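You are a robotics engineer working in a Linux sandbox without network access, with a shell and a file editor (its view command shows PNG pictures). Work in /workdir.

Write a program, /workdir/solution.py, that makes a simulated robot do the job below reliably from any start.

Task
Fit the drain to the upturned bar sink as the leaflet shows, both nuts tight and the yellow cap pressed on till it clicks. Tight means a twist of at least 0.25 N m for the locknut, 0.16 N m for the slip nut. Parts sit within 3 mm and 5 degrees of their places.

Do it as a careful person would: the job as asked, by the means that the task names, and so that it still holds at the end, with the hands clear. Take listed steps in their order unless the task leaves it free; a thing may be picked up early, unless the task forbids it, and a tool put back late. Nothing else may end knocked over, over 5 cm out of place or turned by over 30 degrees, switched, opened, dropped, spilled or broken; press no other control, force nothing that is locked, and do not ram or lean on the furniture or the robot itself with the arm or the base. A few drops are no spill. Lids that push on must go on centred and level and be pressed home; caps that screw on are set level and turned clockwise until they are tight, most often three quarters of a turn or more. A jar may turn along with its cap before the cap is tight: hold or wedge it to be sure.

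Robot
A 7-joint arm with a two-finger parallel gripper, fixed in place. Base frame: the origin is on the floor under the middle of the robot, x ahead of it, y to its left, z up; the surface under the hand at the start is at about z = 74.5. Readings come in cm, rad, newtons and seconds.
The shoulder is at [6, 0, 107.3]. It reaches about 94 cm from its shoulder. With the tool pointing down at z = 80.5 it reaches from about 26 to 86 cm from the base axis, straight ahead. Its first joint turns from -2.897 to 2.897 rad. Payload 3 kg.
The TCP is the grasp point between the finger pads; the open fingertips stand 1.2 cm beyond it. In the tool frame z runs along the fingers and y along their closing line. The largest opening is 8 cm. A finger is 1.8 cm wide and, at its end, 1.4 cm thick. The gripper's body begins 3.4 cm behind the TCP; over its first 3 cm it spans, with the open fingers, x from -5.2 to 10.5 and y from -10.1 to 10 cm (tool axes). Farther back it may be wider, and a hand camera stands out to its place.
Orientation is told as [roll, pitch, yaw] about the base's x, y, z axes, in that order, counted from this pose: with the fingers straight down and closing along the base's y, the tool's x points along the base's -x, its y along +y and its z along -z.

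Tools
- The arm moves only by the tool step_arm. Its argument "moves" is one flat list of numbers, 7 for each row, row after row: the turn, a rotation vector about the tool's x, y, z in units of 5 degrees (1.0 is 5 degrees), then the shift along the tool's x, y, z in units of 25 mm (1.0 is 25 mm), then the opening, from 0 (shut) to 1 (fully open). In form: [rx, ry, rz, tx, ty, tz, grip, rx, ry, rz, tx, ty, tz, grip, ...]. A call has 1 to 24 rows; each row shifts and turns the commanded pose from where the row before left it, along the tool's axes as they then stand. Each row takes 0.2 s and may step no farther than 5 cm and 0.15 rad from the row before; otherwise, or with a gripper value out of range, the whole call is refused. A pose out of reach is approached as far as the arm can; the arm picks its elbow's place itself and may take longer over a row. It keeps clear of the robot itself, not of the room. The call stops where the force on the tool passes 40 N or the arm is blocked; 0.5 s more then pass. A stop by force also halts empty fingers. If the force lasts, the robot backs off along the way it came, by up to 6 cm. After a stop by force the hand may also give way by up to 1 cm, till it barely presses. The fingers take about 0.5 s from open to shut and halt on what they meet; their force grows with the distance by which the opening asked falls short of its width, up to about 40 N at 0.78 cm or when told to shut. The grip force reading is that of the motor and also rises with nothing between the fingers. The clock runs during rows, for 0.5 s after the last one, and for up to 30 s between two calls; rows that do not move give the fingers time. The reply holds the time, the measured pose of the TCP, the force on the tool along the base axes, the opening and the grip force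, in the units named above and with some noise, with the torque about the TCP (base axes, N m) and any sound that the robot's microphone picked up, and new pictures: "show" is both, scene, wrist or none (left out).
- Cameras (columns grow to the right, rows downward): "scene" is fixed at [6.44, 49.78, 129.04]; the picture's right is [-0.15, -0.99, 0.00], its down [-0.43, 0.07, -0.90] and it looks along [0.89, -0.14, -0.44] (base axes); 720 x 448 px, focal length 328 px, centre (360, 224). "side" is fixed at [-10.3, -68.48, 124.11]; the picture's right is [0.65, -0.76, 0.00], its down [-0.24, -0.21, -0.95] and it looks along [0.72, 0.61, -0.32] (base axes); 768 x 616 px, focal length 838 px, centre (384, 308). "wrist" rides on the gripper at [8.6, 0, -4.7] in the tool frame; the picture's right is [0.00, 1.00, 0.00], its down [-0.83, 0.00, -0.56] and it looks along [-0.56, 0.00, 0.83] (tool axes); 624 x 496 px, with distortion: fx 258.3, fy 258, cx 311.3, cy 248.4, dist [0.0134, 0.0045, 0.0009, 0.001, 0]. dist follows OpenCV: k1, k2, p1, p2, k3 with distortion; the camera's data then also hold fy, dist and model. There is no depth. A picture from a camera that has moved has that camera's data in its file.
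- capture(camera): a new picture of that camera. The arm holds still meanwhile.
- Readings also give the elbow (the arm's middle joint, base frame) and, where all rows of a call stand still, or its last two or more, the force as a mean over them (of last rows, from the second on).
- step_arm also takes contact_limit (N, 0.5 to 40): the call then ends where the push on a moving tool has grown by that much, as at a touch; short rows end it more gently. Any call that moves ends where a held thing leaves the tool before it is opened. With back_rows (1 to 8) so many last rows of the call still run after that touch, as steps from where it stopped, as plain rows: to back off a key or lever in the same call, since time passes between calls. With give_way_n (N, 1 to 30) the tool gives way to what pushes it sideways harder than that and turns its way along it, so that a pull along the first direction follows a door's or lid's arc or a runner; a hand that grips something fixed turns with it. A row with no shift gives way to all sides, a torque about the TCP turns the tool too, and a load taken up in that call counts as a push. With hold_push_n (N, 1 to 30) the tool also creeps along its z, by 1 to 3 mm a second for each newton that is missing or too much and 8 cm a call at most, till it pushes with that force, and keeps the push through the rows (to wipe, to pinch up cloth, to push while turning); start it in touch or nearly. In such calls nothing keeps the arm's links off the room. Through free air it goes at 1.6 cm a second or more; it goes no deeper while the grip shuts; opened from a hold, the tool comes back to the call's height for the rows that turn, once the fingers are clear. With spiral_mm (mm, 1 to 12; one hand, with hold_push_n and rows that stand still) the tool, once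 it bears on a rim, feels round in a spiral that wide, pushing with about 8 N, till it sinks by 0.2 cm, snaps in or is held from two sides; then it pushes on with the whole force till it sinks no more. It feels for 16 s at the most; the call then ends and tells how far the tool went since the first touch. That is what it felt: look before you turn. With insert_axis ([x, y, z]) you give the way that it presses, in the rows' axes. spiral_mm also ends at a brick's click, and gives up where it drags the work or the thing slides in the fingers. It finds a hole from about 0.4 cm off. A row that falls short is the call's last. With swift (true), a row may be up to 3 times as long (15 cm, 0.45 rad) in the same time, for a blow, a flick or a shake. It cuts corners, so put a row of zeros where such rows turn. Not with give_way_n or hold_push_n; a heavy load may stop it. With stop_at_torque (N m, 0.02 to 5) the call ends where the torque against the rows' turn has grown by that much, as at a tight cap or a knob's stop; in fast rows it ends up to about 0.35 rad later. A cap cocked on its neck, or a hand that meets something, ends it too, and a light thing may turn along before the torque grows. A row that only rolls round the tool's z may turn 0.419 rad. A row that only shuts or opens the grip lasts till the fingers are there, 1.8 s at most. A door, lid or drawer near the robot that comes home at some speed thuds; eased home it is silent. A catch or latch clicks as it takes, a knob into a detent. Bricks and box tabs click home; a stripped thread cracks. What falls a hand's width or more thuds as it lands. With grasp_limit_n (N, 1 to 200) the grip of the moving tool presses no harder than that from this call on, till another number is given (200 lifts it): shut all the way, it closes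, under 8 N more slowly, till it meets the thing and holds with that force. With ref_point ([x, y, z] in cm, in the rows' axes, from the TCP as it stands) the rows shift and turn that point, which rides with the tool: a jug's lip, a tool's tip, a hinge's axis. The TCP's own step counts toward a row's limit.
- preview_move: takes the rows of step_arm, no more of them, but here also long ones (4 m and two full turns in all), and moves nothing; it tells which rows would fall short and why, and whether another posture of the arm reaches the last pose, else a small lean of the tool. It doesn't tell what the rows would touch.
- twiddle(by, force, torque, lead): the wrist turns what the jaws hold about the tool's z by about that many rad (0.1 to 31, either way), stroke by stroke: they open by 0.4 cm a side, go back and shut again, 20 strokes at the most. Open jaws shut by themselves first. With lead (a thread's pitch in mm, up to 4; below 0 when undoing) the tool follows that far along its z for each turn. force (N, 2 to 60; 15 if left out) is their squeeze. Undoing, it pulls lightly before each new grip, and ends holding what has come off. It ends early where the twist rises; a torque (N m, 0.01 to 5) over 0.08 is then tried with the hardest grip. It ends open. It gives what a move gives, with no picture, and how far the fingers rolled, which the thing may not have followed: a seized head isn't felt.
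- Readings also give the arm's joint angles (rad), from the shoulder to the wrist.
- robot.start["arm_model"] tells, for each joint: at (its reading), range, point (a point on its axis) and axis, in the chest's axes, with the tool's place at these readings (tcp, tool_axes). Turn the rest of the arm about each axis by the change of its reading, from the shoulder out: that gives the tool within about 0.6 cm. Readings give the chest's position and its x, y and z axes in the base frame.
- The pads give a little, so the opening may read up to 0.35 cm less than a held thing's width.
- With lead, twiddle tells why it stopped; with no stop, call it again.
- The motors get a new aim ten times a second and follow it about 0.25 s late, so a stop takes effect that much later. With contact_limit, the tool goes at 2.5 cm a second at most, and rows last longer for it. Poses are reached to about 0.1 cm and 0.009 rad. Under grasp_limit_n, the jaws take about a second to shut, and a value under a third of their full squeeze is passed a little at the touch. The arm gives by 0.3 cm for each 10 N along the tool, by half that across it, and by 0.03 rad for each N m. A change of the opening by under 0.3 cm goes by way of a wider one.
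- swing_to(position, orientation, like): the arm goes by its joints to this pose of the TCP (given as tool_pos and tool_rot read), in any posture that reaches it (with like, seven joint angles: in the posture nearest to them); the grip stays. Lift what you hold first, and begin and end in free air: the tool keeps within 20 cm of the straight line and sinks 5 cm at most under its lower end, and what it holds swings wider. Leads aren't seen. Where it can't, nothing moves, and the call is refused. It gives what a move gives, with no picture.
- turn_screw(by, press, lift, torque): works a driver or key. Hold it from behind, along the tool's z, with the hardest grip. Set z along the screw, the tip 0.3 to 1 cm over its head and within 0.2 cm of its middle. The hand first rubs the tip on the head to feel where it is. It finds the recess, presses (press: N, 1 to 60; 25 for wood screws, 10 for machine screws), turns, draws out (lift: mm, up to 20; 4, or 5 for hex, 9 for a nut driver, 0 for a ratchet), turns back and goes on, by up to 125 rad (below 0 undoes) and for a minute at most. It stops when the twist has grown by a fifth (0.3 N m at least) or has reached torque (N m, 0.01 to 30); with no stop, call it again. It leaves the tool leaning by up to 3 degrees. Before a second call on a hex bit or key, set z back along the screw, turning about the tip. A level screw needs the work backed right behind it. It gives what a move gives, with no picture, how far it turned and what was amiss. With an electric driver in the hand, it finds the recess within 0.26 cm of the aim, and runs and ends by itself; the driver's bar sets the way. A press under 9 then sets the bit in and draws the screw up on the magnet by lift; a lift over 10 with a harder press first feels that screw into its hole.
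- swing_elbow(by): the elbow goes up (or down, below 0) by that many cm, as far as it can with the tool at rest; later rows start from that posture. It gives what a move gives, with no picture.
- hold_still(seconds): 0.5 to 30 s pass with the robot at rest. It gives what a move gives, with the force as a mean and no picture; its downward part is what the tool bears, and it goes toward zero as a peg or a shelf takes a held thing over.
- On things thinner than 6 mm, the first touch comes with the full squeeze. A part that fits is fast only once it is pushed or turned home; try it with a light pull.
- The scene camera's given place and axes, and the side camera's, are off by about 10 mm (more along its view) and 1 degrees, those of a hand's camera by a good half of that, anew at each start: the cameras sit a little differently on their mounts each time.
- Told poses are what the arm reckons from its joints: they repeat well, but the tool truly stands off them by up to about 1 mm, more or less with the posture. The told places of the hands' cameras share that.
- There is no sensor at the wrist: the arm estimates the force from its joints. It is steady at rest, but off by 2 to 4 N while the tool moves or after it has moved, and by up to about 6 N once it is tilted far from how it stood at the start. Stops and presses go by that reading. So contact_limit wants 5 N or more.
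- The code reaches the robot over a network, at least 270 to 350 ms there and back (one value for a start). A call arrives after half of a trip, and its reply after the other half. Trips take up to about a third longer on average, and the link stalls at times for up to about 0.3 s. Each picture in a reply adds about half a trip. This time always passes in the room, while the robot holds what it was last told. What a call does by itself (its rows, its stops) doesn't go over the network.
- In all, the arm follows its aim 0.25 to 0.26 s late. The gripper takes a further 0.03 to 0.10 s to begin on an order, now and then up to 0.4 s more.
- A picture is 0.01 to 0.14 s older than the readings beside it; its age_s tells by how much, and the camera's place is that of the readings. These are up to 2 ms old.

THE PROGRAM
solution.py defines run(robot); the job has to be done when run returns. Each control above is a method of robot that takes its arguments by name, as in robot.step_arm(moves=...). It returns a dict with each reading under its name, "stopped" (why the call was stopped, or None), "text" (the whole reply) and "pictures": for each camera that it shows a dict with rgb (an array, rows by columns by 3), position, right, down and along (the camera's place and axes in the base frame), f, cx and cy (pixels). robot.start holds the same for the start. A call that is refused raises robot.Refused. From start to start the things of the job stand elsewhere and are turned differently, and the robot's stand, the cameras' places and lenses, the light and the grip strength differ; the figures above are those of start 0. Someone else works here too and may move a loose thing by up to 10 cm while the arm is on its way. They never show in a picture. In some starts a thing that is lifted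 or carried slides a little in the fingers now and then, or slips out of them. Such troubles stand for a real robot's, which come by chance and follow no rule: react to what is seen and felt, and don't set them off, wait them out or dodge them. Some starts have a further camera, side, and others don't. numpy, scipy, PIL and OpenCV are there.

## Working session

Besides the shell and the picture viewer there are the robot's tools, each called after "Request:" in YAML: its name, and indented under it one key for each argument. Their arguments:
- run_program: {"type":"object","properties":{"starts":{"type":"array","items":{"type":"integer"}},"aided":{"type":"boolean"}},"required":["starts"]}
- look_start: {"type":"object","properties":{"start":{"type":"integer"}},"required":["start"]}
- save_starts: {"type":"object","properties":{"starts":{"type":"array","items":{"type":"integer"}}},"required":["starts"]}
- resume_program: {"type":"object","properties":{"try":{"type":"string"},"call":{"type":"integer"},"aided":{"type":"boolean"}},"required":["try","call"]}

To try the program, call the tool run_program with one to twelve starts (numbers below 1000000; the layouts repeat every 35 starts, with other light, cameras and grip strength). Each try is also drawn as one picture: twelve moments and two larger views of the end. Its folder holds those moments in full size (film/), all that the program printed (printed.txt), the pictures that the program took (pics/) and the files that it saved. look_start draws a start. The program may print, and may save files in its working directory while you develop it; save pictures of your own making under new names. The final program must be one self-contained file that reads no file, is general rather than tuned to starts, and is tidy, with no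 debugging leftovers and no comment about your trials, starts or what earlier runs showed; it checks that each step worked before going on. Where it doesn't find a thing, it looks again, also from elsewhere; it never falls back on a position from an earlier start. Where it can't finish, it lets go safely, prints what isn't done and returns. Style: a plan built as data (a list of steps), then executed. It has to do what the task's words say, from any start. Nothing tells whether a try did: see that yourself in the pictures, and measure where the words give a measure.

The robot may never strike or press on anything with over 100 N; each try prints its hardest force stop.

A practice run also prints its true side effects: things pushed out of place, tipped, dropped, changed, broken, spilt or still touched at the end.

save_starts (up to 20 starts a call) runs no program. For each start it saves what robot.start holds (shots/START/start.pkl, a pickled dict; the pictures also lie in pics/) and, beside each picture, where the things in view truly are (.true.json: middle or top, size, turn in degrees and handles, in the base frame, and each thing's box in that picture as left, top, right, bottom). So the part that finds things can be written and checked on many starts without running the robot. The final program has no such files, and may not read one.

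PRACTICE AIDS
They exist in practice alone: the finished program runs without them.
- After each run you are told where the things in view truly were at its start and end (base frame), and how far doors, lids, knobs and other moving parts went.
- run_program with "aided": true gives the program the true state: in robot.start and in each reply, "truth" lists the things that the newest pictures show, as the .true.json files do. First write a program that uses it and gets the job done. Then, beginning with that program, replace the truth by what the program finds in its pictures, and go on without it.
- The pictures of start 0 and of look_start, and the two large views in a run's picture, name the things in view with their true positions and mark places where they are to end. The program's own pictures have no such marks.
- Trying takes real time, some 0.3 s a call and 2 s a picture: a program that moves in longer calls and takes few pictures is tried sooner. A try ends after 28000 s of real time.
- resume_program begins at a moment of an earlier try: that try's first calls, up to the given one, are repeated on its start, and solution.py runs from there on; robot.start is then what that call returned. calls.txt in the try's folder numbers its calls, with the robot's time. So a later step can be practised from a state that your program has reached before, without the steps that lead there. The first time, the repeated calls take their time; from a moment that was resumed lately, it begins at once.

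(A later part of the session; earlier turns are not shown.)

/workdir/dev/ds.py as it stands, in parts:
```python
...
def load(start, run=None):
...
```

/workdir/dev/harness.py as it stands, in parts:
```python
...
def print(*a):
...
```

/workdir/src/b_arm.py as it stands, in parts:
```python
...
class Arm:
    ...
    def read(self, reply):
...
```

```bash
cd /workdir; cat dev/nut.py; W=190 dev/sec 048_start726 "tighten the slip" "put the cap" all | tail -80
```

```text
import pickle,sys,re
for d in sys.argv[1:]:
    try: L=pickle.load(open(d+'/log.pkl','rb'))
    except Exception: continue
    txt=open(d+'/out.txt').read()
    def at(title):
        m=re.findall(r'\[(\d+)\] ## Done: '+title,txt)
        if not m: return None
        v=[x for x in L if x['call']<=int(m[-1])][-1]; return {t['name']:t for t in v['truth']}
    a,b=at('put the slip nut on'),at('tighten the slip nut'); c,e=at('put the locknut on'),at('tighten the locknut')
    if not(a and b): continue
    w=lambda x:(x+180)%360-180
    rel=lambda T,n:T[n]['yaw']-T['bar sink']['yaw']
    print(d[5:],'slip: z',a['slip nut']['centre'][2],b['slip nut']['centre'][2],'turn mod 360 (vs sink)',w(rel(b,'slip nut')-rel(a,'slip nut')),'| lock: z',c['locknut']['centre'][2],e['locknut']['centre'][2],w(rel(e,'locknut')-rel(c,'locknut')), '| sink',a['bar sink']['yaw'],b['bar sink']['yaw'], 'strokes',len(re.findall(r'w 4\.[678]',txt[txt.rfind('Done: put the slip nut'):])))
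[384] ## Done: tighten the slip nut
[388] inspect yellow cap q 0.85 [51.5, -16.8, 75.36] tilt 0.0 ERR [0.1, -0.0, 0.06] truetilt 0
[388] take yellow cap [51.5, -16.8, 76.01] slant 0 shallow False open 6.0 tooltilt 0
[390]   . [51.46, -16.81, 81.01] F [0.1, 0.0, 2.1] Tz 0.04 w 5.97
[396] recheck q 0.78 [51.49, -16.83, 75.99]
[398]   . [51.45, -16.85, 76.01] F [-0.5, 1.0, 0.4] Tz 0.02 w 3.8
[402] hold q 0.82 [-0.09, 0.02, 1.52] [0.01, -0.01, -1.0] [67.34, 8.08, 102.38] tilt 0.7 ERR [0.04, -0.02, -0.02] truetilt 1
[402] aim q 0.69 [67.15, 8.01, 98.69]
[408]   . [67.21, 8.0, 98.99] F [-1.6, 0.8, 3.1] Tz -0.08 w 3.77 TOUCH
[408] let go yellow cap foot [67.13, 7.99, 97.47]
[409]   . [67.21, 8.0, 98.99] F [-1.3, 0.7, 1.8] Tz -0.1 w 5.58
[412]   . [67.13, 7.97, 103.92] F [-0.5, 0.7, 0.2] Tz 0.01 w 7.97
[416] inspect yellow cap q 0.90 [67.24, 8.03, 98.25] tilt 0.4 ERR [0.04, -0.07, -0.05] truetilt 0
[416] ## Done: put the cap on
```

```bash
cd /workdir; cat src/k_job.py
```

```text
# ---------------------------------------------------------------- the job

HOPS = ((0, 0), (0, 0), (0.12, 0), (-0.12, 0), (0, 0.12), (0, -0.12), (0.24, 0), (-0.24, 0))
STROKE_STEP = deg(6)
SLIP_NUT_TWIST = 0.16                    # N m


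class Job:
    """The steps of the leaflet.  Each checks its result, and raises Setback if it is amiss."""

    def __init__(self, robot):
        self.arm = Arm(robot)
        self.pilot = Pilot(self.arm)
        self.eye = Eye(self.pilot)
        self.scout = Scout(self.eye)
        self.hand = Hand(self.eye)
        self.clicks_before_cap = 0

    @property
    def room(self):
        return self.pilot.room

    def find_sink(self):
        self.scout.find_sink()

    def find_parts(self):
        self.scout.find_parts()

    def take(self, part, pose):
        """Take the part and return the grasp; or None, after moving it or its neighbour to make that possible."""
        way, neighbour = self.hand.way_to(part, pose)
        if not way:
            raise Setback(f"the {part.name} lies where the hand cannot take it")
        if neighbour:
            grasp = self.hand.choose(neighbour, self.scout.locate(neighbour))
            if grasp:
                self.hand.take(neighbour, grasp)
                self.hand.lift()
                self.hand.lay_down(for_tool=way.tool)
        elif isinstance(way, Slide):
            self.hand.slide(part, way)
        else:
            self.hand.take(part, way)
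            return way
        return None

    def bring_near(self, part):
        """Lay a part where it can still be taken straight when the tailpiece stands on the drain."""
        for _ in range(3):
            pose = self.room.parts.get(part) or self.scout.locate(part)
            if self.hand.is_handy(part, pose if pose.axis[2] > 0 else upended(part, pose)):
                return
            if self.take(part, self.scout.locate(part)):
                self.hand.lift()
                self.hand.lay_down()

    def is_seated(self, part, pose):
        seat = SEATS[part]
        return (norm((pose(part.middle) - self.scout.sink.p)[:2]) < seat.off
                and pose.p[2] < seat.rest + seat.play and angle(pose.axis, Z) < seat.tilt)

    def put_on(self, part):
        """Fetch the part, straighten it out on the way if need be, and set it on the drain."""
        if part in self.scout.fitted:
            self.room.parts[part] = self.scout.sink @ self.scout.fitted.pop(part)
        for _ in range(8):
            pose = self.scout.locate(part)
            if self.is_seated(part, pose):
                return self.note_fitted(part, pose)
            grasp = self.take(part, pose)
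            if not grasp:
                continue
            if part is GASKET and grasp.shallow and pose.p[2] < SINK - 1:
                self.hand.lean_gasket()
                continue
            self.hand.lift(4.0 + (self.room.stack - pose.p[2] if self.room.on_axis(pose.p) else 0))
            if grasp.slant:
                self.hand.lay_down()
            else:
                self.set_on(part)
        raise Setback(f"the {part.name} does not come to sit in its place")

    def note_fitted(self, part, pose):
        del self.room.parts[part]
        self.scout.fitted[part] = self.scout.sink.inverse @ pose
        self.room.stack = max(self.room.stack, pose.p[2] + part.height)

    def aim(self, view, part):
        """The point on the drain's axis, or on top of the part there, that the held part goes onto."""
        view.blank((view.tool @ self.arm.hold)(part.hull))
        sink, under = self.scout.sink_in(view), SEATS[part].on
        if not under:
            return sink(Z * (DRAIN - SINK))
        if SLIP_NUT in self.scout.fitted:
            view.blank((sink @ self.scout.fitted[SLIP_NUT])(SLIP_NUT.hull))
        guess = sink @ self.scout.fitted[under].at_height(SEATS[under].rest - SINK)
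        found = fit([view], under, guess, (0.1, 0.1, 0.03, 0.02, 0.02, 0.01), (6, 4, 3, 2, 2))
        if found.quality < 0.3:
            raise Undone(under)
        return found.pose(Z * under.height)

    def set_on(self, part):
        """Line the held part up over the drain, lower it till it sits and let it go."""
        arm, seat = self.arm, SEATS[part]
        self.clicks_before_cap = arm.clicks
        hover = self.hand.holding_at(self.scout.sink.at_height(seat.entry + 3).p)
        if not hover:
            raise Setback("the hand cannot get over the drain")
        self.pilot.travel(hover)
        for _ in range(4):
            view = self.eye.shoot()
            self.hand.measure(view)
            target, held = self.aim(view, part), view.tool @ arm.hold
            nominal = seat.entry if seat.on else DRAIN
            level = Pose(np.r_[target[:2], nominal], align(held.axis, Z) @ held.R) @ arm.hold.inverse
            if norm(level.p + 3 * Z - view.tool.p) > 0.6 or angle(held.axis, Z) > deg(4):
                arm.settle(level.shifted(3 * Z))
                continue
            if self.lower(part, level):
                self.hand.let_go(back=max(5.0, seat.entry + 4 - arm.pose.p[2]))
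                self.room.parts[part] = Pose(np.r_[target[:2], seat.rest], (level @ arm.hold).R)
                return
            arm.go(level.shifted(3 * Z), step=1.0)
        raise Setback(f"the {part.name} does not go on")

    def lower(self, part, level):
        """Lower the held part to where it is let go; if it catches, lift it and try a little to the side."""
        arm, seat = self.arm, SEATS[part]
        height = level.p[2] + 0.7
        for hop in HOPS:
            tool = level @ Pose(np.r_[hop, 0])
            arm.settle(tool.at_height(height))
            arm.feel(tool.shifted(Z * (seat.let_go - seat.entry - (0 if part is SLIP_NUT else 0.4))))
            if (arm.pose @ arm.hold).p[2] < seat.let_go + seat.play:
                return True
            height = arm.pose.p[2] + 0.5
        return False

    def over_drain(self, height, attitudes):
        """Bring the open hand over the drain, in the first of the attitudes that it can take there."""
        for attitude in sorted(attitudes, key=lambda attitude: norm(rotvec(self.arm.pose.R.T @ attitude))):
            tool = Pose(self.scout.sink.at_height(height).p, attitude)
            if self.pilot.reaches(tool, tool.shifted(Z * 5)):
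                self.pilot.travel(tool.at_height(self.room.stack + 4))
                return Pose(self.scout.sink_in(self.eye.shoot()).at_height(height).p, attitude)
        raise Setback("the hand cannot get over the drain")

    def look_again(self, part):
        """The pose of a part that was put on."""
        pose = self.scout.inspect(part, self.scout.sink @ self.scout.fitted[part])
        if not pose or not self.is_seated(part, pose):
            raise Undone(part)
        self.note_fitted(part, pose)
        return pose

    def push_down(self, part):
        """Push a ring that hangs on the thread down to its seat, with the tips of the open fingers."""
        pose = self.scout.sink @ self.scout.fitted[part]
        for _ in range(4):
            if pose.p[2] < SEATS[part].rest + 0.2 and angle(pose.axis, Z) < deg(4):
                return
            high = math.atan2(pose.axis[1], pose.axis[0])
            tool = self.over_drain(SEATS[part].rest + part.height + TIP,
                                   [turn(Z * (high + deg(a))) @ DOWN for a in (90, -90)])
            hooked = pose(part.hull)[:, 2].max() > SHOULDER + 0.2
            self.arm.grip(4.25 if hooked else 5.05)
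            self.arm.settle(tool.at_height(DRAIN + TIP + 0.3))
            if hooked:                   # the opening fingers draw it off the shoulder
                self.arm.feel(tool.at_height(SHOULDER + TIP))
                self.arm.grip(5.2)
            for _ in range(2):
                self.arm.feel(tool.back(-0.1))
            self.arm.go(self.arm.pose.shifted(Z * 0.5))
            self.arm.grip(8.0)
            self.arm.go(tool.at_height(DRAIN + 4))
            pose = self.look_again(part)
        raise Setback(f"the {part.name} does not go down")

    def tighten_locknut(self):
        """Turn it down by its flats until it resists, and see that it is down."""
        arm, pose = self.arm, self.scout.sink @ self.scout.fitted[LOCKNUT]
        level = align(pose.axis, Z) @ pose.R
        tool = self.over_drain(pose.p[2] + 1.45, [level @ turn(Z * deg(a)) @ DOWN for a in range(0, 360, 60)])
        arm.settle(tool.at_height(DRAIN + TIP))
        self.hand.descend(tool, to_touch=False)
        for _ in range(9):
            reply = arm.read(arm.robot.twiddle(by=math.tau, force=15, torque=0.55, lead=2.0))
            arm.opening = min(8.0, arm.width)
            if "rose to the torque" in reply["text"]:
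                break
            middle = tool.at_height(max(arm.pose.p[2], LOCKNUT_HOME + 1.45)).p
            arm.go(Pose(middle, align(arm.pose.axis, -Z) @ arm.pose.R))
        arm.grip(8.0)
        arm.go(arm.pose.at_height(DRAIN + 4), step=2.0)
        pose = self.look_again(LOCKNUT)
        if "rose to the torque" not in reply["text"] or pose.p[2] > LOCKNUT_HOME + 0.2:
            raise Setback("the locknut is not down and tight")

    def beside_slip_nut(self, heading):
        """The pose in which the fingers hold the slip nut from the side, pointing that way."""
        middle = self.scout.sink.at_height(SEATS[SLIP_NUT].rest + 0.55).p
        return Pose(middle, turn(Z * (heading + math.pi)) @ DOWN @ turn(Y * deg(70))).back(0.5)

    def stroke(self):
        """The longest clockwise arc of poses in which the hand can go round the slip nut."""
        ahead, arcs = self.arm.chain.bearing(self.scout.sink.p), []
        for first in (100, -22):
            arcs.append([])
            for step in range(14):
                pose = self.beside_slip_nut(ahead + deg(first) - step * STROKE_STEP)
                if self.pilot.reaches(pose, pose.back(7)) and self.room.gap(pose(HAND)) > 0.2:
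                    arcs[-1].append(pose)
                else:
                    arcs.append([])
        arc = max(arcs, key=len)
        if len(arc) < 5:
            raise Setback("the hand cannot get beside the slip nut")
        return arc

    def rewind(self, arc):
        """Go back with open fingers, and one step into the arc, where the joints' friction has turned.
        True if the arm's posture had to be changed."""
        arm = self.arm
        arm.grip(6.6, rest=1)
        bend = arm.joints[5]
        arm.follow(arm.aim.towards(arc[0]) + arc[:2], in_touch=True)
        sagging = min(bend, arm.joints[5]) < 0.48       # a low elbow leaves the wrist too straight for the arc
        if sagging:
            arm.read(arm.robot.swing_elbow(by=15))
        if sagging or norm(arm.pose.p - arc[1].p) > 0.15:
            arm.follow(arc[:2])
        return sagging

    def grip_slip_nut(self, force):
        self.arm.grip(0, force, rest=3)
        if abs(self.arm.width - SLIP_NUT.width) > 0.35:
            raise Setback("the fingers missed the slip nut")

    def twists(self, arc):
        """Go along the arc, and yield the torque about the drain at each of its poses."""
        for pose in arc:
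            self.arm.follow([pose], in_touch=True)
            yield self.arm.reply["wrist_torque"][2]

    def turn_till_tight(self, arc):
        """Stroke on until the twist, less that of the empty hand, has been too high for too long to be noise."""
        idle, excess = None, 0.0
        for steps_done in range(0, round(3 * math.tau / STROKE_STEP), len(arc[2:])):
            if self.rewind(arc) or not idle:
                idle = list(self.twists(arc[2:]))
                self.rewind(arc)
            self.grip_slip_nut(25 + max(0, steps_done / 4 - 20))
            for twist, zero in zip(self.twists(arc[2:]), idle):
                excess = max(0.0, excess + twist - zero - SLIP_NUT_TWIST)
                if excess > 1.2:
                    return True
        return False

    def tighten_slip_nut(self):
        """Run it down from the side, stroke by stroke; then tighten it, and see that it is down."""
        turns = (self.look_again(SLIP_NUT).p[2] - SLIP_NUT_HOME) / 0.24
        arm, arc = self.arm, self.stroke()
        self.pilot.travel(arc[0].back(7))
        arm.grip(6.6, rest=1)
        try:
            if arm.follow(arm.pose.towards(arc[0], 0.5), contact_limit=9):
                raise Setback("the fingers met something beside the slip nut")
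            for _ in range(int(min(turns, 2.8) * math.tau / STROKE_STEP / len(arc[2:]))):
                self.rewind(arc)
                self.grip_slip_nut(25)
                arm.follow(arc[2:], in_touch=True)
            tight = self.turn_till_tight(arc)
        finally:
            arm.grip(6.6)
            arm.go(arm.pose.back(7), step=2.0)
        arm.grip(8.0, rest=0)
        if self.look_again(SLIP_NUT).p[2] > SLIP_NUT_HOME + 0.17 or not tight:
            raise Setback("the slip nut is not down and tight")

    def press_cap(self):
        """Press on its middle with the shut fingertips until it clicks."""
        arm, top = self.arm, (self.scout.sink @ self.scout.fitted[CAP])(Z * CAP.height)
        if arm.clicks == self.clicks_before_cap:
            tool = self.over_drain(top[2] + TIP, [turn(Z * deg(a)) @ DOWN for a in range(0, 360, 30)])
            tool = Pose(top + Z * TIP, tool.R)
            arm.grip(0, 10)
            arm.settle(tool.back(0.7))
            arm.feel(tool.back(-0.3))
            for _ in range(12):
                if arm.clicks > self.clicks_before_cap or arm.reply["ft_force"][2] > 30:
                    break
                arm.nudge(-Z * 0.1, rest=1)
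            arm.go(tool.back(4), step=2.0)
            arm.grip(8.0)
            self.look_again(CAP)
        if arm.clicks == self.clicks_before_cap:
            raise Setback("the cap did not click")

    def stand_clear(self):
        bearing = self.arm.chain.bearing(self.arm.pose.p)
        heading = turn(Z * bearing)
        self.pilot.travel(Pose(self.arm.chain.shoulder + heading @ [42, 0, 8], heading @ DOWN))

    def recover(self):
        """After a setback: draw the hand out, and lay down what it still holds."""
        arm = self.arm
        if not self.room:
            return
        with suppress(Setback):
            arm.nudge(rest=3)
        if arm.held and arm.width < arm.held.width - 0.35:
            lost = arm.pose @ arm.hold
            spot = lost.p[:2]
            rest = SEATS[arm.held].rest if self.room.on_axis(lost.p) else self.room.ground(spot)
            self.room.parts[arm.held] = Pose(np.r_[spot, rest], align(lost.axis, Z) @ lost.R)
            arm.held = None
        for _ in range(6):
            leaning = self.room.gap(arm.chain.links(arm.joints)) < LINK + 1.5
            if self.room.gap(arm.pose(self.pilot.body())) > 2.0 and not leaning:
                break
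            arm.go(arm.pose.shifted(Z * 2) if arm.held or leaning else arm.pose.back(2), step=1.0)
        if arm.held:
            self.hand.lay_down()
        arm.grip(8.0, rest=0)


PLAN = [
    ("find the sink", Job.find_sink),
    ("find the parts", Job.find_parts),
    ("have the slip nut within reach", Job.bring_near, SLIP_NUT),
    ("have the cap within reach", Job.bring_near, CAP),
    ("put the rubber gasket on", Job.put_on, GASKET),
    ("have the gasket lie flat", Job.push_down, GASKET),
    ("put the friction ring on", Job.put_on, FRICTION_RING),
    ("have the friction ring lie flat", Job.push_down, FRICTION_RING),
    ("put the locknut on", Job.put_on, LOCKNUT),
    ("tighten the locknut", Job.tighten_locknut),
    ("put the flanged washer on", Job.put_on, WASHER),
    ("stand the tailpiece on", Job.put_on, TAILPIECE),
    ("put the slip nut on", Job.put_on, SLIP_NUT),
    ("tighten the slip nut", Job.tighten_slip_nut),
    ("put the cap on", Job.put_on, CAP),
    ("press the cap till it clicks", Job.press_cap),
    ("take the hand clear", Job.stand_clear),
]
TRIES = 8                                # for each step


def run(robot):
    job, step, setbacks = Job(robot), 0, [0] * len(PLAN)
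    troubles = (Setback, robot.Refused, ValueError, cv2.error)      # the last two: a picture that makes no sense
    troubled = False
    try:
        while step < len(PLAN):
            title, action, *arguments = PLAN[step]
            try:
                if troubled:
                    job.recover()
                troubled = False
                action(job, *arguments)
                print("Done:", title)
                step += 1
            except troubles as setback:
                print(f"Setback ({title}): {setback}")
                troubled = True
                setbacks[step] += 1
                if setbacks[step] >= TRIES:
                    raise Failure(str(setback))
                if isinstance(setback, Undone):
                    step = [entry[1:] for entry in PLAN].index((Job.put_on, setback.part))
    except Failure as failure:
        print("Giving up:", failure)
        for ending in (job.recover, job.stand_clear):
            try:
                ending()
            except (Failure, *troubles) as setback:
                print("While letting go:", setback)
        print("Not done:", "; ".join(entry[0] for entry in PLAN[step:]))
```

```bash
cd /workdir; grep -n "Done:" runs/048_start726/out.txt; awk '/Done: put the slip nut on/,/Done: tighten the slip nut/' runs/048_start726/out.txt | cut -c1-150 | tail -90; cat runs/048_start726/printed.txt | tail -40
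```

```text
3:[18] ## Done: find the sink
11:[30] ## Done: find the parts
12:[30] ## Done: have the slip nut within reach
13:[30] ## Done: have the cap within reach
38:[84] ## Done: put the rubber gasket on
46:[103] ## Done: have the gasket lie flat
62:[131] ## Done: put the friction ring on
63:[131] ## Done: have the friction ring lie flat
78:[163] ## Done: put the locknut on
90:[182] ## Done: tighten the locknut
106:[213] ## Done: put the flanged washer on
122:[245] ## Done: stand the tailpiece on
137:[275] ## Done: put the slip nut on
181:[384] ## Done: tighten the slip nut
197:[416] ## Done: put the cap on
205:[427] ## Done: press the cap till it clicks
206:[429] ## Done: take the hand clear
[275] ## Done: put the slip nut on
[277] sink q 0.90 [67.08, 8.0, 86.05] [67.0, 8.0]
[279] sink q 0.91 [67.1, 8.02, 86.12] [67.0, 8.0]
[279] inspect slip nut q 0.81 [67.08, 8.0, 90.57] tilt 0.4 ERR [0.08, -0.0, -0.03] truetilt 0
[282]   . step_ [69.18, 1.18, 92.71] F [1.5, -0.5, 0.4] Tz 0.15 w 6.6
[284]   . step_ [67.23, 7.63, 90.45] F [1.7, 2.0, 1.8] Tz 0.28 w 6.6
[286]   . step_ [67.11, 7.55, 90.45] F [1.7, 1.7, 2.3] Tz 0.25 w 4.75
[288]   . step_ [66.67, 7.79, 90.46] F [-0.1, 2.9, -1.5] Tz 0.02 w 6.65
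[291]   . step_ [67.17, 7.59, 90.45] F [-3.8, -0.1, 2.2] Tz 0.09 w 4.7
[293]   . step_ [66.73, 7.82, 90.42] F [0.8, 1.1, 0.5] Tz 0.18 w 6.6
[295]   . step_ [67.2, 7.55, 90.43] F [0.8, 1.4, 1.4] Tz 0.31 w 4.72
[297]   . step_ [66.74, 7.78, 90.46] F [1.4, 0.7, -0.7] Tz 0.19 w 6.62
[299]   . step_ [67.2, 7.56, 90.47] F [0.8, 0.8, 1.7] Tz 0.22 w 4.78
[301]   . step_ [66.76, 7.77, 90.44] F [1.6, 0.3, -0.1] Tz 0.22 w 6.58
[303]   . step_ [67.2, 7.53, 90.43] F [-0.2, -1.2, 0.7] Tz 0.02 w 4.78
[305]   . step_ [66.66, 7.68, 90.43] F [1.0, 0.3, -0.7] Tz 0.23 w 6.58
[308]   . step_ [67.22, 7.62, 90.38] F [1.7, 2.2, 0.5] Tz 0.36 w 4.75
[310]   . step_ [66.73, 7.86, 90.48] F [1.8, 2.7, 0.8] Tz 0.06 w 6.55
[312]   . step_ [67.22, 7.57, 90.37] F [1.1, 1.3, 1.3] Tz 0.27 w 4.72
[314]   . step_ [66.75, 7.79, 90.45] F [2.9, 2.3, -0.7] Tz 0.17 w 6.62
[316]   . step_ [67.22, 7.54, 90.41] F [-0.2, 1.1, 1.6] Tz -0.01 w 4.72
[318]   . step_ [66.72, 7.77, 90.28] F [1.1, 2.5, -0.8] Tz 0.12 w 6.62
[320]   . step_ [67.2, 7.46, 90.48] F [1.2, 1.1, -0.3] Tz 0.23 w 4.75
[322]   . step_ [66.67, 7.72, 90.43] F [0.1, 0.8, -0.4] Tz 0.03 w 6.55
[324]   . step_ [67.19, 7.49, 90.44] F [1.8, 0.3, -0.1] Tz 0.22 w 4.78
[326]   . step_ [66.68, 7.69, 90.43] F [2.1, 0.3, -0.8] Tz 0.38 w 6.58
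[328]   . step_ [67.17, 7.45, 90.45] F [4.1, 1.6, 0.5] Tz 0.17 w 4.78
[330]   . step_ [66.61, 7.66, 90.42] F [0.8, -0.1, -1.0] Tz 0.28 w 6.58
[333]   . step_ [67.14, 7.63, 90.36] F [0.7, 1.3, 2.0] Tz 0.07 w 4.72
[335]   . step_ [66.76, 7.82, 90.3] F [4.2, -0.2, -0.8] Tz 0.48 w 6.62
[337]   . step_ [67.15, 7.57, 90.39] F [0.9, 1.0, 2.4] Tz 0.24 w 4.72
[339]   . step_ [66.64, 7.77, 90.39] F [0.7, 0.6, 0.0] Tz 0.27 w 6.62
[352] twists mean 0.09 [0.1, 0.09, 0.06, 0.17, 0.1, 0.1, 0.06, 0.12, 0.12, 0.05, -0.02, 0.18] grip 0.0
[353]   . step_ [66.57, 7.77, 90.34] F [-0.2, 0.8, -0.3] Tz 0.05 w 6.62
[355]   . step_ [67.16, 7.56, 90.4] F [5.2, 2.5, 0.6] Tz 0.2 w 4.75
[367] twists mean 0.27 [0.14, 0.08, 0.23, 0.37, 0.17, 0.15, 0.4, 0.45, 0.28, 0.32, 0.36, 0.31] grip 25.9
[368]   . step_ [66.55, 7.73, 90.37] F [0.6, -0.2, -0.6] Tz 0.27 w 6.65
[371]   . step_ [67.2, 7.54, 90.37] F [1.5, -0.6, 1.0] Tz 0.33 w 4.78
[376] twists mean 0.38 [0.4, 0.33, 0.5, 0.18, 0.49] grip 25.7
[377]   . step_ [67.01, 7.53, 90.43] F [2.3, 1.2, 1.2] Tz 0.43 w 6.58
[379]   . step_ [64.91, 1.28, 92.78] F [2.5, 2.2, 1.1] Tz 0.25 w 7.97
[381] sink q 0.89 [67.16, 7.99, 86.1] [67.1, 8.0]
[384] sink q 0.94 [67.2, 7.98, 86.11] [67.1, 8.0]
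[384] inspect slip nut q 0.85 [67.16, 7.99, 89.97] tilt 0.4 ERR [0.06, -0.01, 0.07] truetilt 0
[384] ## Done: tighten the slip nut
```

```bash
cd /workdir; cat dev/harness.py | head -150; ls runs/048_start726; python3 - <<'E'
import pickle
L=pickle.load(open('runs/048_start726/log.pkl','rb'))
for v in L:
    if 268<=v['call']<=390:
        t={x['name']:x for x in v['truth']}
        if 'slip nut' in t: print(v['call'],t['slip nut'], t['bar sink']['yaw'])
E
```

```text
# ================= DEV HARNESS =================
import os, pickle, time, sys, traceback, builtins
OUT = open('out.txt', 'w', buffering=1)
DEV = dict(truth={}, calls=0, t=0, views=[], job=None, tag='', states={}, setbacks=0, joints=[])
def say(*a): builtins.print(f"[{DEV['calls']}]", *a, file=OUT)
class Abort(BaseException): pass
pp = lambda p: p and (p.p, p.R)
def print(*a):
    if a[-1] == 'skip': return
    say('##', *a); job = DEV['job']
    if str(a[0]).startswith('Done'):
        DEV['states'][DEV['calls']] = dict(done=a[1], sink=pp(job.scout.sink), jig=pp(job.room.jig), leaflet=pp(job.room.leaflet), stack=job.room.stack, trim=job.eye.trim.copy(), mount=pp(job.eye.mount), start=DEV['start'],
            parts={p.name: pp(x) for p, x in job.room.parts.items()}, fitted={p.name: pp(x) for p, x in job.scout.fitted.items()}, clicked=job.arm.clicks - job.clicks_before_cap)
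        pickle.dump(DEV['states'], open('states.pkl', 'wb'))
    else:
        builtins.print(*a); DEV['setbacks'] += 1
        if DEV['setbacks'] > MAX_SETBACKS: raise Abort
MAX_SETBACKS, MAX_TIME, RESUME, EXPERIMENT = 7, 1700, None, None
def tru(part): return DEV['truth'].get(part.name.replace('yellow', 'test') if part.name != 'sink' else 'bar sink')
def r2(v): return np.round(np.asarray(v, float), 2).tolist()
def versus(part, pose):
    t = tru(part); s = f"{r2(pose(part.middle))} tilt {math.degrees(angle(pose.axis, Z)):.1f}"
    return s + (f" ERR {r2(pose(part.middle) - t['centre'])} truetilt {t['tilt']}" if t else '')
class Spy:
    def __init__(s, robot): s._r = robot; s.start = robot.start; s.Refused = robot.Refused
    def __getattr__(s, name):
        def call(**k):
            r = getattr(s._r, name)(**k); DEV['calls'] += 1
            for t in r.get('truth') or []: DEV['truth'][t['name']] = t
            if name != 'capture':
                DEV['t'] = r['time']
                if r['time'] > MAX_TIME: raise Abort
                job = DEV['job']; q = np.array(r['joint angles']); DEV['joints'].append((DEV['calls'], q, r['tool_pos'], r['tool_rot']))
                if job and job.room and job.room.gap(job.arm.chain.links(q)) < 7.5 or 'out of reach' in r['text']: say('  LINKGAP %.1f' % (job.room.gap(job.arm.chain.links(q)) if job.room else 99), r2(q))
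                extra = [l[:110] for l in r['text'].split('\n') if l and not l.startswith(('time', 'tool_', 'ft_force', 'wrist_t', 'width', 'grasp_f', 'joint an', 'elbow', 'chest', 'joints allow', 'stops so far', 'mean force'))]
                extra = ['TOUCH' if 'changed by as much' in l else l for l in extra]
                if extra or 'grasp_limit_n' in k or name == 'hold_still':
                    say('  .', name[:5], r['tool_pos'], 'F', r['ft_force'], 'Tz', r['wrist_torque'][2], 'w', r['width'], *extra)
            return r
        return call
def wrap(cls, name, after=None, before=None):
    f = getattr(cls, name) if cls else globals()[name]
    def g(*a, **k):
        if before: before(*a, **k)
        r = f(*a, **k)
        if after: after(r, *a, **k)
        return r
    if cls: setattr(cls, name, g)
    else: globals()[name] = g
def keep(v, eye):
    job = DEV['job']; tag = '/'.join(f.name for f in traceback.extract_stack()[-7:-2] if f.name not in ('g', 'look_at', 'shoot'))
    pic = {k: x for k, x in v.picture.items() if k != 'rgb'}
    DEV['views'].append(dict(tag=tag, call=DEV['calls'], pic=pic, tool=pp(v.tool), width=eye.arm.width, png=cv2.imencode('.png', v.rgb[..., ::-1])[1], truth=list(DEV['truth'].values()), trim=eye.trim.copy(),
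        held=eye.arm.held and eye.arm.held.name, hold=pp(eye.arm.hold), sink=pp(job.scout.sink), jig=job.room and pp(job.room.jig), stack=job.room and job.room.stack,
        parts=job.room and {p.name: pp(x) for p, x in job.room.parts.items()}, fitted={p.name: pp(x) for p, x in job.scout.fitted.items()}))
wrap(Eye, 'shoot', keep)
def restore(r, job, robot):
    DEV['job'] = job
    if RESUME:
        e, by = DEV['state'], {p.name: p for p in PARTS}
        job.arm.read(robot._r.start if 'joint angles' in robot._r.start else robot.hold_still(seconds=0.5)); job.eye.mount = Pose(*e['mount']); job.eye.trim[:] = e['trim']
        job.pilot.room = Room(Pose(*e['jig'])); job.scout.sink = Pose(*e['sink']); job.room.leaflet = Pose(*e.get('leaflet', pp(job.room.leaflet))); job.room.stack = e['stack']; job.arm.clicks = e['clicked']; job.clicks_before_cap = 0
        job.room.parts = {by[k]: Pose(*v) for k, v in e['parts'].items()}; job.scout.fitted = {by[k]: Pose(*v) for k, v in e['fitted'].items()}
        for i in range([s[0] for s in PLAN].index(e['done']) + 1): PLAN[i] = ('skip', lambda job: None)
        DEV['calls'] = RESUME[1]
    if EXPERIMENT: EXPERIMENT(job); raise Abort
wrap(Job, '__init__', restore)
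wrap(None, 'calibrate', lambda r, v, trim, g: say('calib', len(v), 'q %.2f' % r.quality, r2(r.pose.p), tru(BARE_SINK) and tru(BARE_SINK)['centre'], r2(trim)))
wrap(None, 'spot_leaflet', lambda r, v, s: say('leaflet', r and (r2(r([26.85, 31, 0])), round(math.degrees(rotvec(r.R)[2]) - 90)), {k: DEV['truth'].get('drain leaflet', {}).get(k) for k in ('centre', 'yaw')}))
wrap(None, 'fit', lambda r, v, p, *a, **k: DEV.update(fit=r))
wrap(None, 'fit_widely', lambda r, v, p, *a, **k: DEV.update(wide=r))
wrap(None, 'candidates', lambda r, v, room, p, s: say('cands', p.name, *[f"| {f.quality:.2f}/{f.evidence:.0f} {versus(p, f.pose)}" for f in r[:2]]))
wrap(Scout, 'inspect', lambda r, s, p, g: say('inspect', p.name, 'q %.2f' % DEV['wide'].quality, versus(p, r) if r else 'NONE ' + versus(p, DEV['wide'].pose)))
wrap(Scout, 'sink_in', lambda r, s, v: say('sink q %.2f' % DEV['fit'].quality, r2(r.p), tru(BARE_SINK) and tru(BARE_SINK)['centre'][:2]))
wrap(Hand, 'take', before=lambda h, p, g: say('take', p.name, r2(g.tool.p), 'slant', g.slant, 'shallow', g.shallow, 'open', round(g.opening, 1), 'tooltilt %.0f' % math.degrees(angle(g.tool.axis, -Z))))
wrap(Hand, 'descend', before=lambda h, g, to_touch: say('recheck q %.2f' % DEV['fit'].quality, r2(g.p)))
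wrap(Hand, 'measure', lambda r, h, v: say('hold q %.2f' % DEV['fit'].quality, r2(h.arm.hold.p), r2(h.arm.hold.axis), versus(h.arm.held, v.tool @ h.arm.hold)))
wrap(Job, 'aim', lambda r, j, v, p: say('aim q %.2f' % DEV['fit'].quality, r2(r)))
wrap(Hand, 'let_go', before=lambda h, **k: say('let go', h.arm.held.name, 'foot', r2((h.arm.pose @ h.arm.hold).p)))
_run = run
def run(robot):
    t0 = time.process_time()
    spy = Spy(robot)
    if RESUME: DEV['state'] = pickle.load(open(f'/workdir/runs/{RESUME[0]}/states.pkl', 'rb'))[RESUME[1]]; spy.start = DEV['state']['start']
    DEV['start'] = {k: v for k, v in spy.start.items() if k != 'pictures'}
    DEV['start']['pictures'] = {'wrist': {k: v for k, v in spy.start['pictures']['wrist'].items() if k != 'rgb'}}
    try: _run(spy)
    except Abort: say('ABORT'); builtins.print('ABORT')
    except Exception: say('CRASH', traceback.format_exc()); builtins.print('CRASH')
    say('END sim %.0f s, cpu %.0f s, pics %d' % (DEV['t'], time.process_time() - t0, len(DEV['views'])))
    pickle.dump(DEV['views'], open('log.pkl', 'wb')); pickle.dump(DEV['joints'], open('joints.pkl', 'wb'))
_tw = Job.twists
def twists(job, arc):
    got = []
    try:
        for t in _tw(job, arc): got.append(t); yield t
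    finally: say('twists mean %.2f' % np.mean(got), got, 'grip', job.arm.reply['grasp_force'])
Job.twists = twists
wrap(Hand, 'slide', before=lambda h, p, w: say('slide', p.name, r2(w.tool.p), r2(w.tool.axis), 'pull', r2(w.pull)))
calls.txt
film
film.png
joints.pkl
log.pkl
out.txt
pics
printed.txt
solution.py
states.pkl
273 {'name': 'slip nut', 'centre': [67.0, 8.0, 90.6], 'size': [4.8, 4.8, 1.8], 'yaw': -61.0, 'tilt': 0, 'foot_top_z': [89.7, 91.5]} -93.0
275 {'name': 'slip nut', 'centre': [67.0, 8.0, 90.6], 'size': [4.8, 4.8, 1.8], 'yaw': -61.0, 'tilt': 0, 'foot_top_z': [89.7, 91.5]} -93.0
277 {'name': 'slip nut', 'centre': [67.0, 8.0, 90.6], 'size': [4.8, 4.8, 1.8], 'yaw': -61.0, 'tilt': 0, 'foot_top_z': [89.7, 91.5]} -93.0
279 {'name': 'slip nut', 'centre': [67.0, 8.0, 90.6], 'size': [4.8, 4.8, 1.8], 'yaw': -61.0, 'tilt': 0, 'foot_top_z': [89.7, 91.5]} -93.0
381 {'name': 'slip nut', 'centre': [67.1, 8.0, 89.9], 'size': [4.8, 4.8, 1.8], 'yaw': -19.0, 'tilt': 0, 'foot_top_z': [89.0, 90.8]} -92.0
384 {'name': 'slip nut', 'centre': [67.1, 8.0, 89.9], 'size': [4.8, 4.8, 1.8], 'yaw': -19.0, 'tilt': 0, 'foot_top_z': [89.0, 90.8]} -92.0
386 {'name': 'slip nut', 'centre': [67.1, 8.0, 89.9], 'size': [4.8, 4.8, 1.8], 'yaw': -19.0, 'tilt': 0, 'foot_top_z': [89.0, 90.8]} -92.0
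388 {'name': 'slip nut', 'centre': [67.1, 8.0, 89.9], 'size': [4.8, 4.8, 1.8], 'yaw': -19.0, 'tilt': 0, 'foot_top_z': [89.0, 90.8]} -92.0
```

```bash
cd /workdir; cat > dev/tw.py <<'E'
import sys,re,ast,numpy as np
for d in sys.argv[1:]:
    txt=open(d+'/out.txt').read()
    i=txt.rfind('Done: put the slip nut on'); j=txt.find('Done: tighten the slip nut',i)
    sec=txt[i:j].split('\n')
    n=0; idle=None; out=[]
    for l in sec:
        m=re.search(r'twists mean \S+ (\[.*\]) grip (\S+)',l)
        if m:
            v=np.array(ast.literal_eval(m[1])); g=float(m[2])
            if g<5: idle=v; out.append('  idle %.2f n=%d'%(v.mean(),len(v)))
            else: out.append('  from %4d: '%((n-1)*len(idle)*6)+' '.join('%3d'%round(100*x) for x in v-idle[:len(v)])+'  grip %.0f'%g)
        elif re.search(r'w 4\.[678]',l): n+=1
    print(d[5:]); print('\n'.join(out))
E
python3 dev/tw.py runs/04[678]_start*
```

```text
046_start700
  idle -0.23 n=12
  from  936: -22 -12   6  10  -2  46 -17   4  34 -15  14   2  grip 23
  from 1008:  -4  -7   4   6 -23  27   1  10  42  10  54  40  grip 25
  from 1080:  44  43  grip 24
046_start701
  idle 0.21 n=12
  from  936:   3  -4  -2  30 -10  -9 -15  10  -6  17  14  19  grip 25
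  from 1008: -13   4  -8  14 -11  -1 -15   0 -12  22  31  27  grip 24
  from 1080:  30  38  36  40  -5  44  40  grip 24
046_start702
  idle 0.20 n=10
  from  960: -11   8  -4 -25  -3  14 -23   0   0  12  grip 25
  from 1020: -20  27  14 -39  28  15 -27  28  19  22  grip 24
  from 1080:  46  34  19   2  39  28 -10  69  44  grip 26
046_start703
  idle -0.23 n=12
  from  936:  10   8   5 -15  13  -6  15 -15  -8 -15 -32  -7  grip 22
  from 1008:   6  45  32 -23 -18 -15  -8  -7  15  39  27  41  grip 22
  from 1080:  27  37 -11  19  19  -4  40  53  40  grip 24
046_start704
  idle -0.05 n=12
  from  936:  -2 -41 -23   7 -24 -11 -16  -3   2   7  -5  -9  grip 23
  from 1008:  20 -16  -2  13 -17 -16  -8  17  12  21   9  16  grip 23
  from 1080:  37  20  26  62   8  36   6  22  -5  47  30  20  grip 23
  from 1152:  27  grip 22
046_start705
  idle -0.13 n=12
  from  936:  -7 -16   0  13   5  26  24 -29   9   2  17  37  grip 22
  from 1008:  -2 -15 -10  -8 -19  21   5  -2  16  14  19  47  grip 22
  from 1080:  29 -11  36  54  12  15  42   3   8  26  68  grip 22
046_start706
  idle 0.16 n=11
  from  924:   9  23   7  -2  -7  -8 -12 -10 -16   0  -2  grip 23
  from  990:  -4   4   1 -13 -11 -11   4  -4 -18 -26  21  grip 21
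  from 1056:  28  37  33  15  45  14  43  16  18  41  grip 21
046_start707
  idle -0.18 n=10
  from  960:  -3  -7  -7 -13   2 -11  17  20 -14  11  grip 22
  from 1020:  -5 -32   0  -2   6  13  28  17  13  43  grip 22
  from 1080:  17  35  49   8  67  grip 21
046_start708
  idle -0.80 n=10
  from  960: -12  -5   7  11  18   3   5   9  -3  14  grip 26
  from 1020:  29   7  19   2  16  14  43  14  16  39  grip 26
  from 1080:  20  12  48  56  24  grip 26
047_start709
  idle -0.08 n=12
  from  936: -37   0  13 -19 -22 -22   1  -7  12  12 -14  17  grip 23
  from 1008: -17 -12   8  -1  -4 -27  13  -9  30   8   4  20  grip 23
  from 1080:  -4  41  63  -5  -9  30  34   8  41  73  grip 22
047_start710
  idle 0.05 n=12
  from  936:   4  -8 -31  -3  23  -3  14 -10  -4  -3 -13  17  grip 21
  from 1008:   0   9 -15 -10   0  26  -3  -7   6   8  20  41  grip 22
  from 1080:  32  30  27  34  44  37  grip 22
047_start711
  idle -0.17 n=12
  from  936: -10 -24  12   8 -29 -35  19  10   1  27   7  18  grip 23
  from 1008:  22  -6  23   2 -22  -9   5   9   6   5   9  44  grip 24
  from 1080:  13  49  38  30  -4  24  43  41  grip 25
047_start712
  idle -0.22 n=12
  from  936: -12 -11   0  -5   2 -27  -1 -13 -15  42 -11  -5  grip 25
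  from 1008:   3 -34  26  11   4 -22   4  18  16  31  20  62  grip 25
  from 1080:  45  42  grip 26
047_start713
  idle 0.13 n=12
  from  936:   3  16  -8 -13 -14   9   1  13   0  -6  -9  21  grip 24
  from 1008:  -6  -2  -1 -13 -14  -1  -8  11  15  30   5  31  grip 23
  from 1080:  42  48  21  42  10  36  grip 23
047_start714
  idle 0.28 n=12
  from  936:  -4  13  13  12  18  14  20  11   2  -8  -5   8  grip 23
  from 1008:  -6  42   1  28  17  -8  14  15  15  -9  22  25  grip 23
  from 1080:  39  24  23  64  33  61  grip 24
047_start715
  idle 0.14 n=12
  from  936:   6  -6 -19  13   7  13  -9   3  -2  26  13 -24  grip 26
  from 1008:  23  10 -10  19  23   4   4  -1   9  51  30   9  grip 25
  from 1080:  46  64  39  grip 26
047_start716
  idle -0.08 n=11
  from  990: -17   6  -6 -18   7  11 -10 -34 -21   6  -1  grip 26
  from 1056:  -4  35   6   3  57  50  31  35  27  grip 24
047_start717
  idle 0.01 n=12
  from  936:   9 -30   2  -7   9   1   7 -28  20  -7 -17 -14  grip 23
  from 1008:  10 -21 -12 -12   4 -26   0 -14  15   5   6  44  grip 24
  from 1080:  18  23  48  34  54  grip 23
048_start718
  idle 0.11 n=12
  from  936:   1  -3  18  19   3  12   6  14  -5  18  19   6  grip 23
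  from 1008:  -9 -20   4   2 -21 -13  14  16   3  20  16  35  grip 22
  from 1080:  34  51  64  grip 24
048_start719
  idle 0.62 n=12
  from  936:   9   6  -3 -11  -3  -9 -13 -13 -11  -9  -6  21  grip 24
  from 1008:  -3  12   6  -2  -6   4 -13 -12  -3   2  15  82  grip 24
  from 1080:  65  49  grip 26
048_start720
  idle -0.18 n=10
  from  960:  -4   2 -13   8   6  17  -3  10  -7   9  grip 23
  from 1020:  11  -3 -14  11  16  30  -6  34  34  65  grip 21
  from 1080:  48  56  grip 21
048_start721
  idle -0.10 n=12
  from  936:   8  -4 -22  -7   3   4 -11   9   5  11  22 -11  grip 27
  from 1008:  16  10  10  14  17  -7   4   6   7   4  22  23  grip 27
  from 1080:  46  49  62  grip 26
048_start722
  idle -0.16 n=12
  from  864: -17   3 -23  -6  -6  21   1  11  -6  18  19  13  grip 22
  from  936: -13  27  -4   4 -13 -10   9   1  21  20  22   3  grip 22
  idle -0.19 n=12
  from 1008:   6   4  24   8   9   3  -1 -18   6  54  14  64  grip 26
  from 1080:  57  grip 22
048_start723
  idle 0.14 n=12
  from  936: -13  -9   8 -13   8  -1  -4  10  14  -2  -1 -14  grip 23
  from 1008:  -1  -6  24 -18 -22  -2 -15  -5  17  28 -16  22  grip 24
  from 1080:  74  29  38  43  grip 22
048_start724
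  idle -0.03 n=10
  from  960: -21  26  11 -14  -2  -5 -15  -2 -15 -10  grip 24
  from 1020: -23   2  10 -32 -36  -3  15   3  16  25  grip 20
  from 1080:  39  -9  18  59  14  23  41  14  11  35  grip 19
  from 1140:  30   9  19  64  grip 22
048_start725
  idle -0.25 n=12
  from  936:   2   8 -10  -5   0  22  17  -4   9  20   2 -23  grip 22
  from 1008:   2  18 -18  -1  -8  20  29  12  -8  24  16  -1  grip 22
  from 1080:  45  61  19  21  13  41  59  grip 22
048_start726
  idle 0.09 n=12
  from  936:   4  -1  17  20   7   5  34  33  16  27  38  13  grip 26
  from 1008:  30  24  44   1  39  grip 26
```

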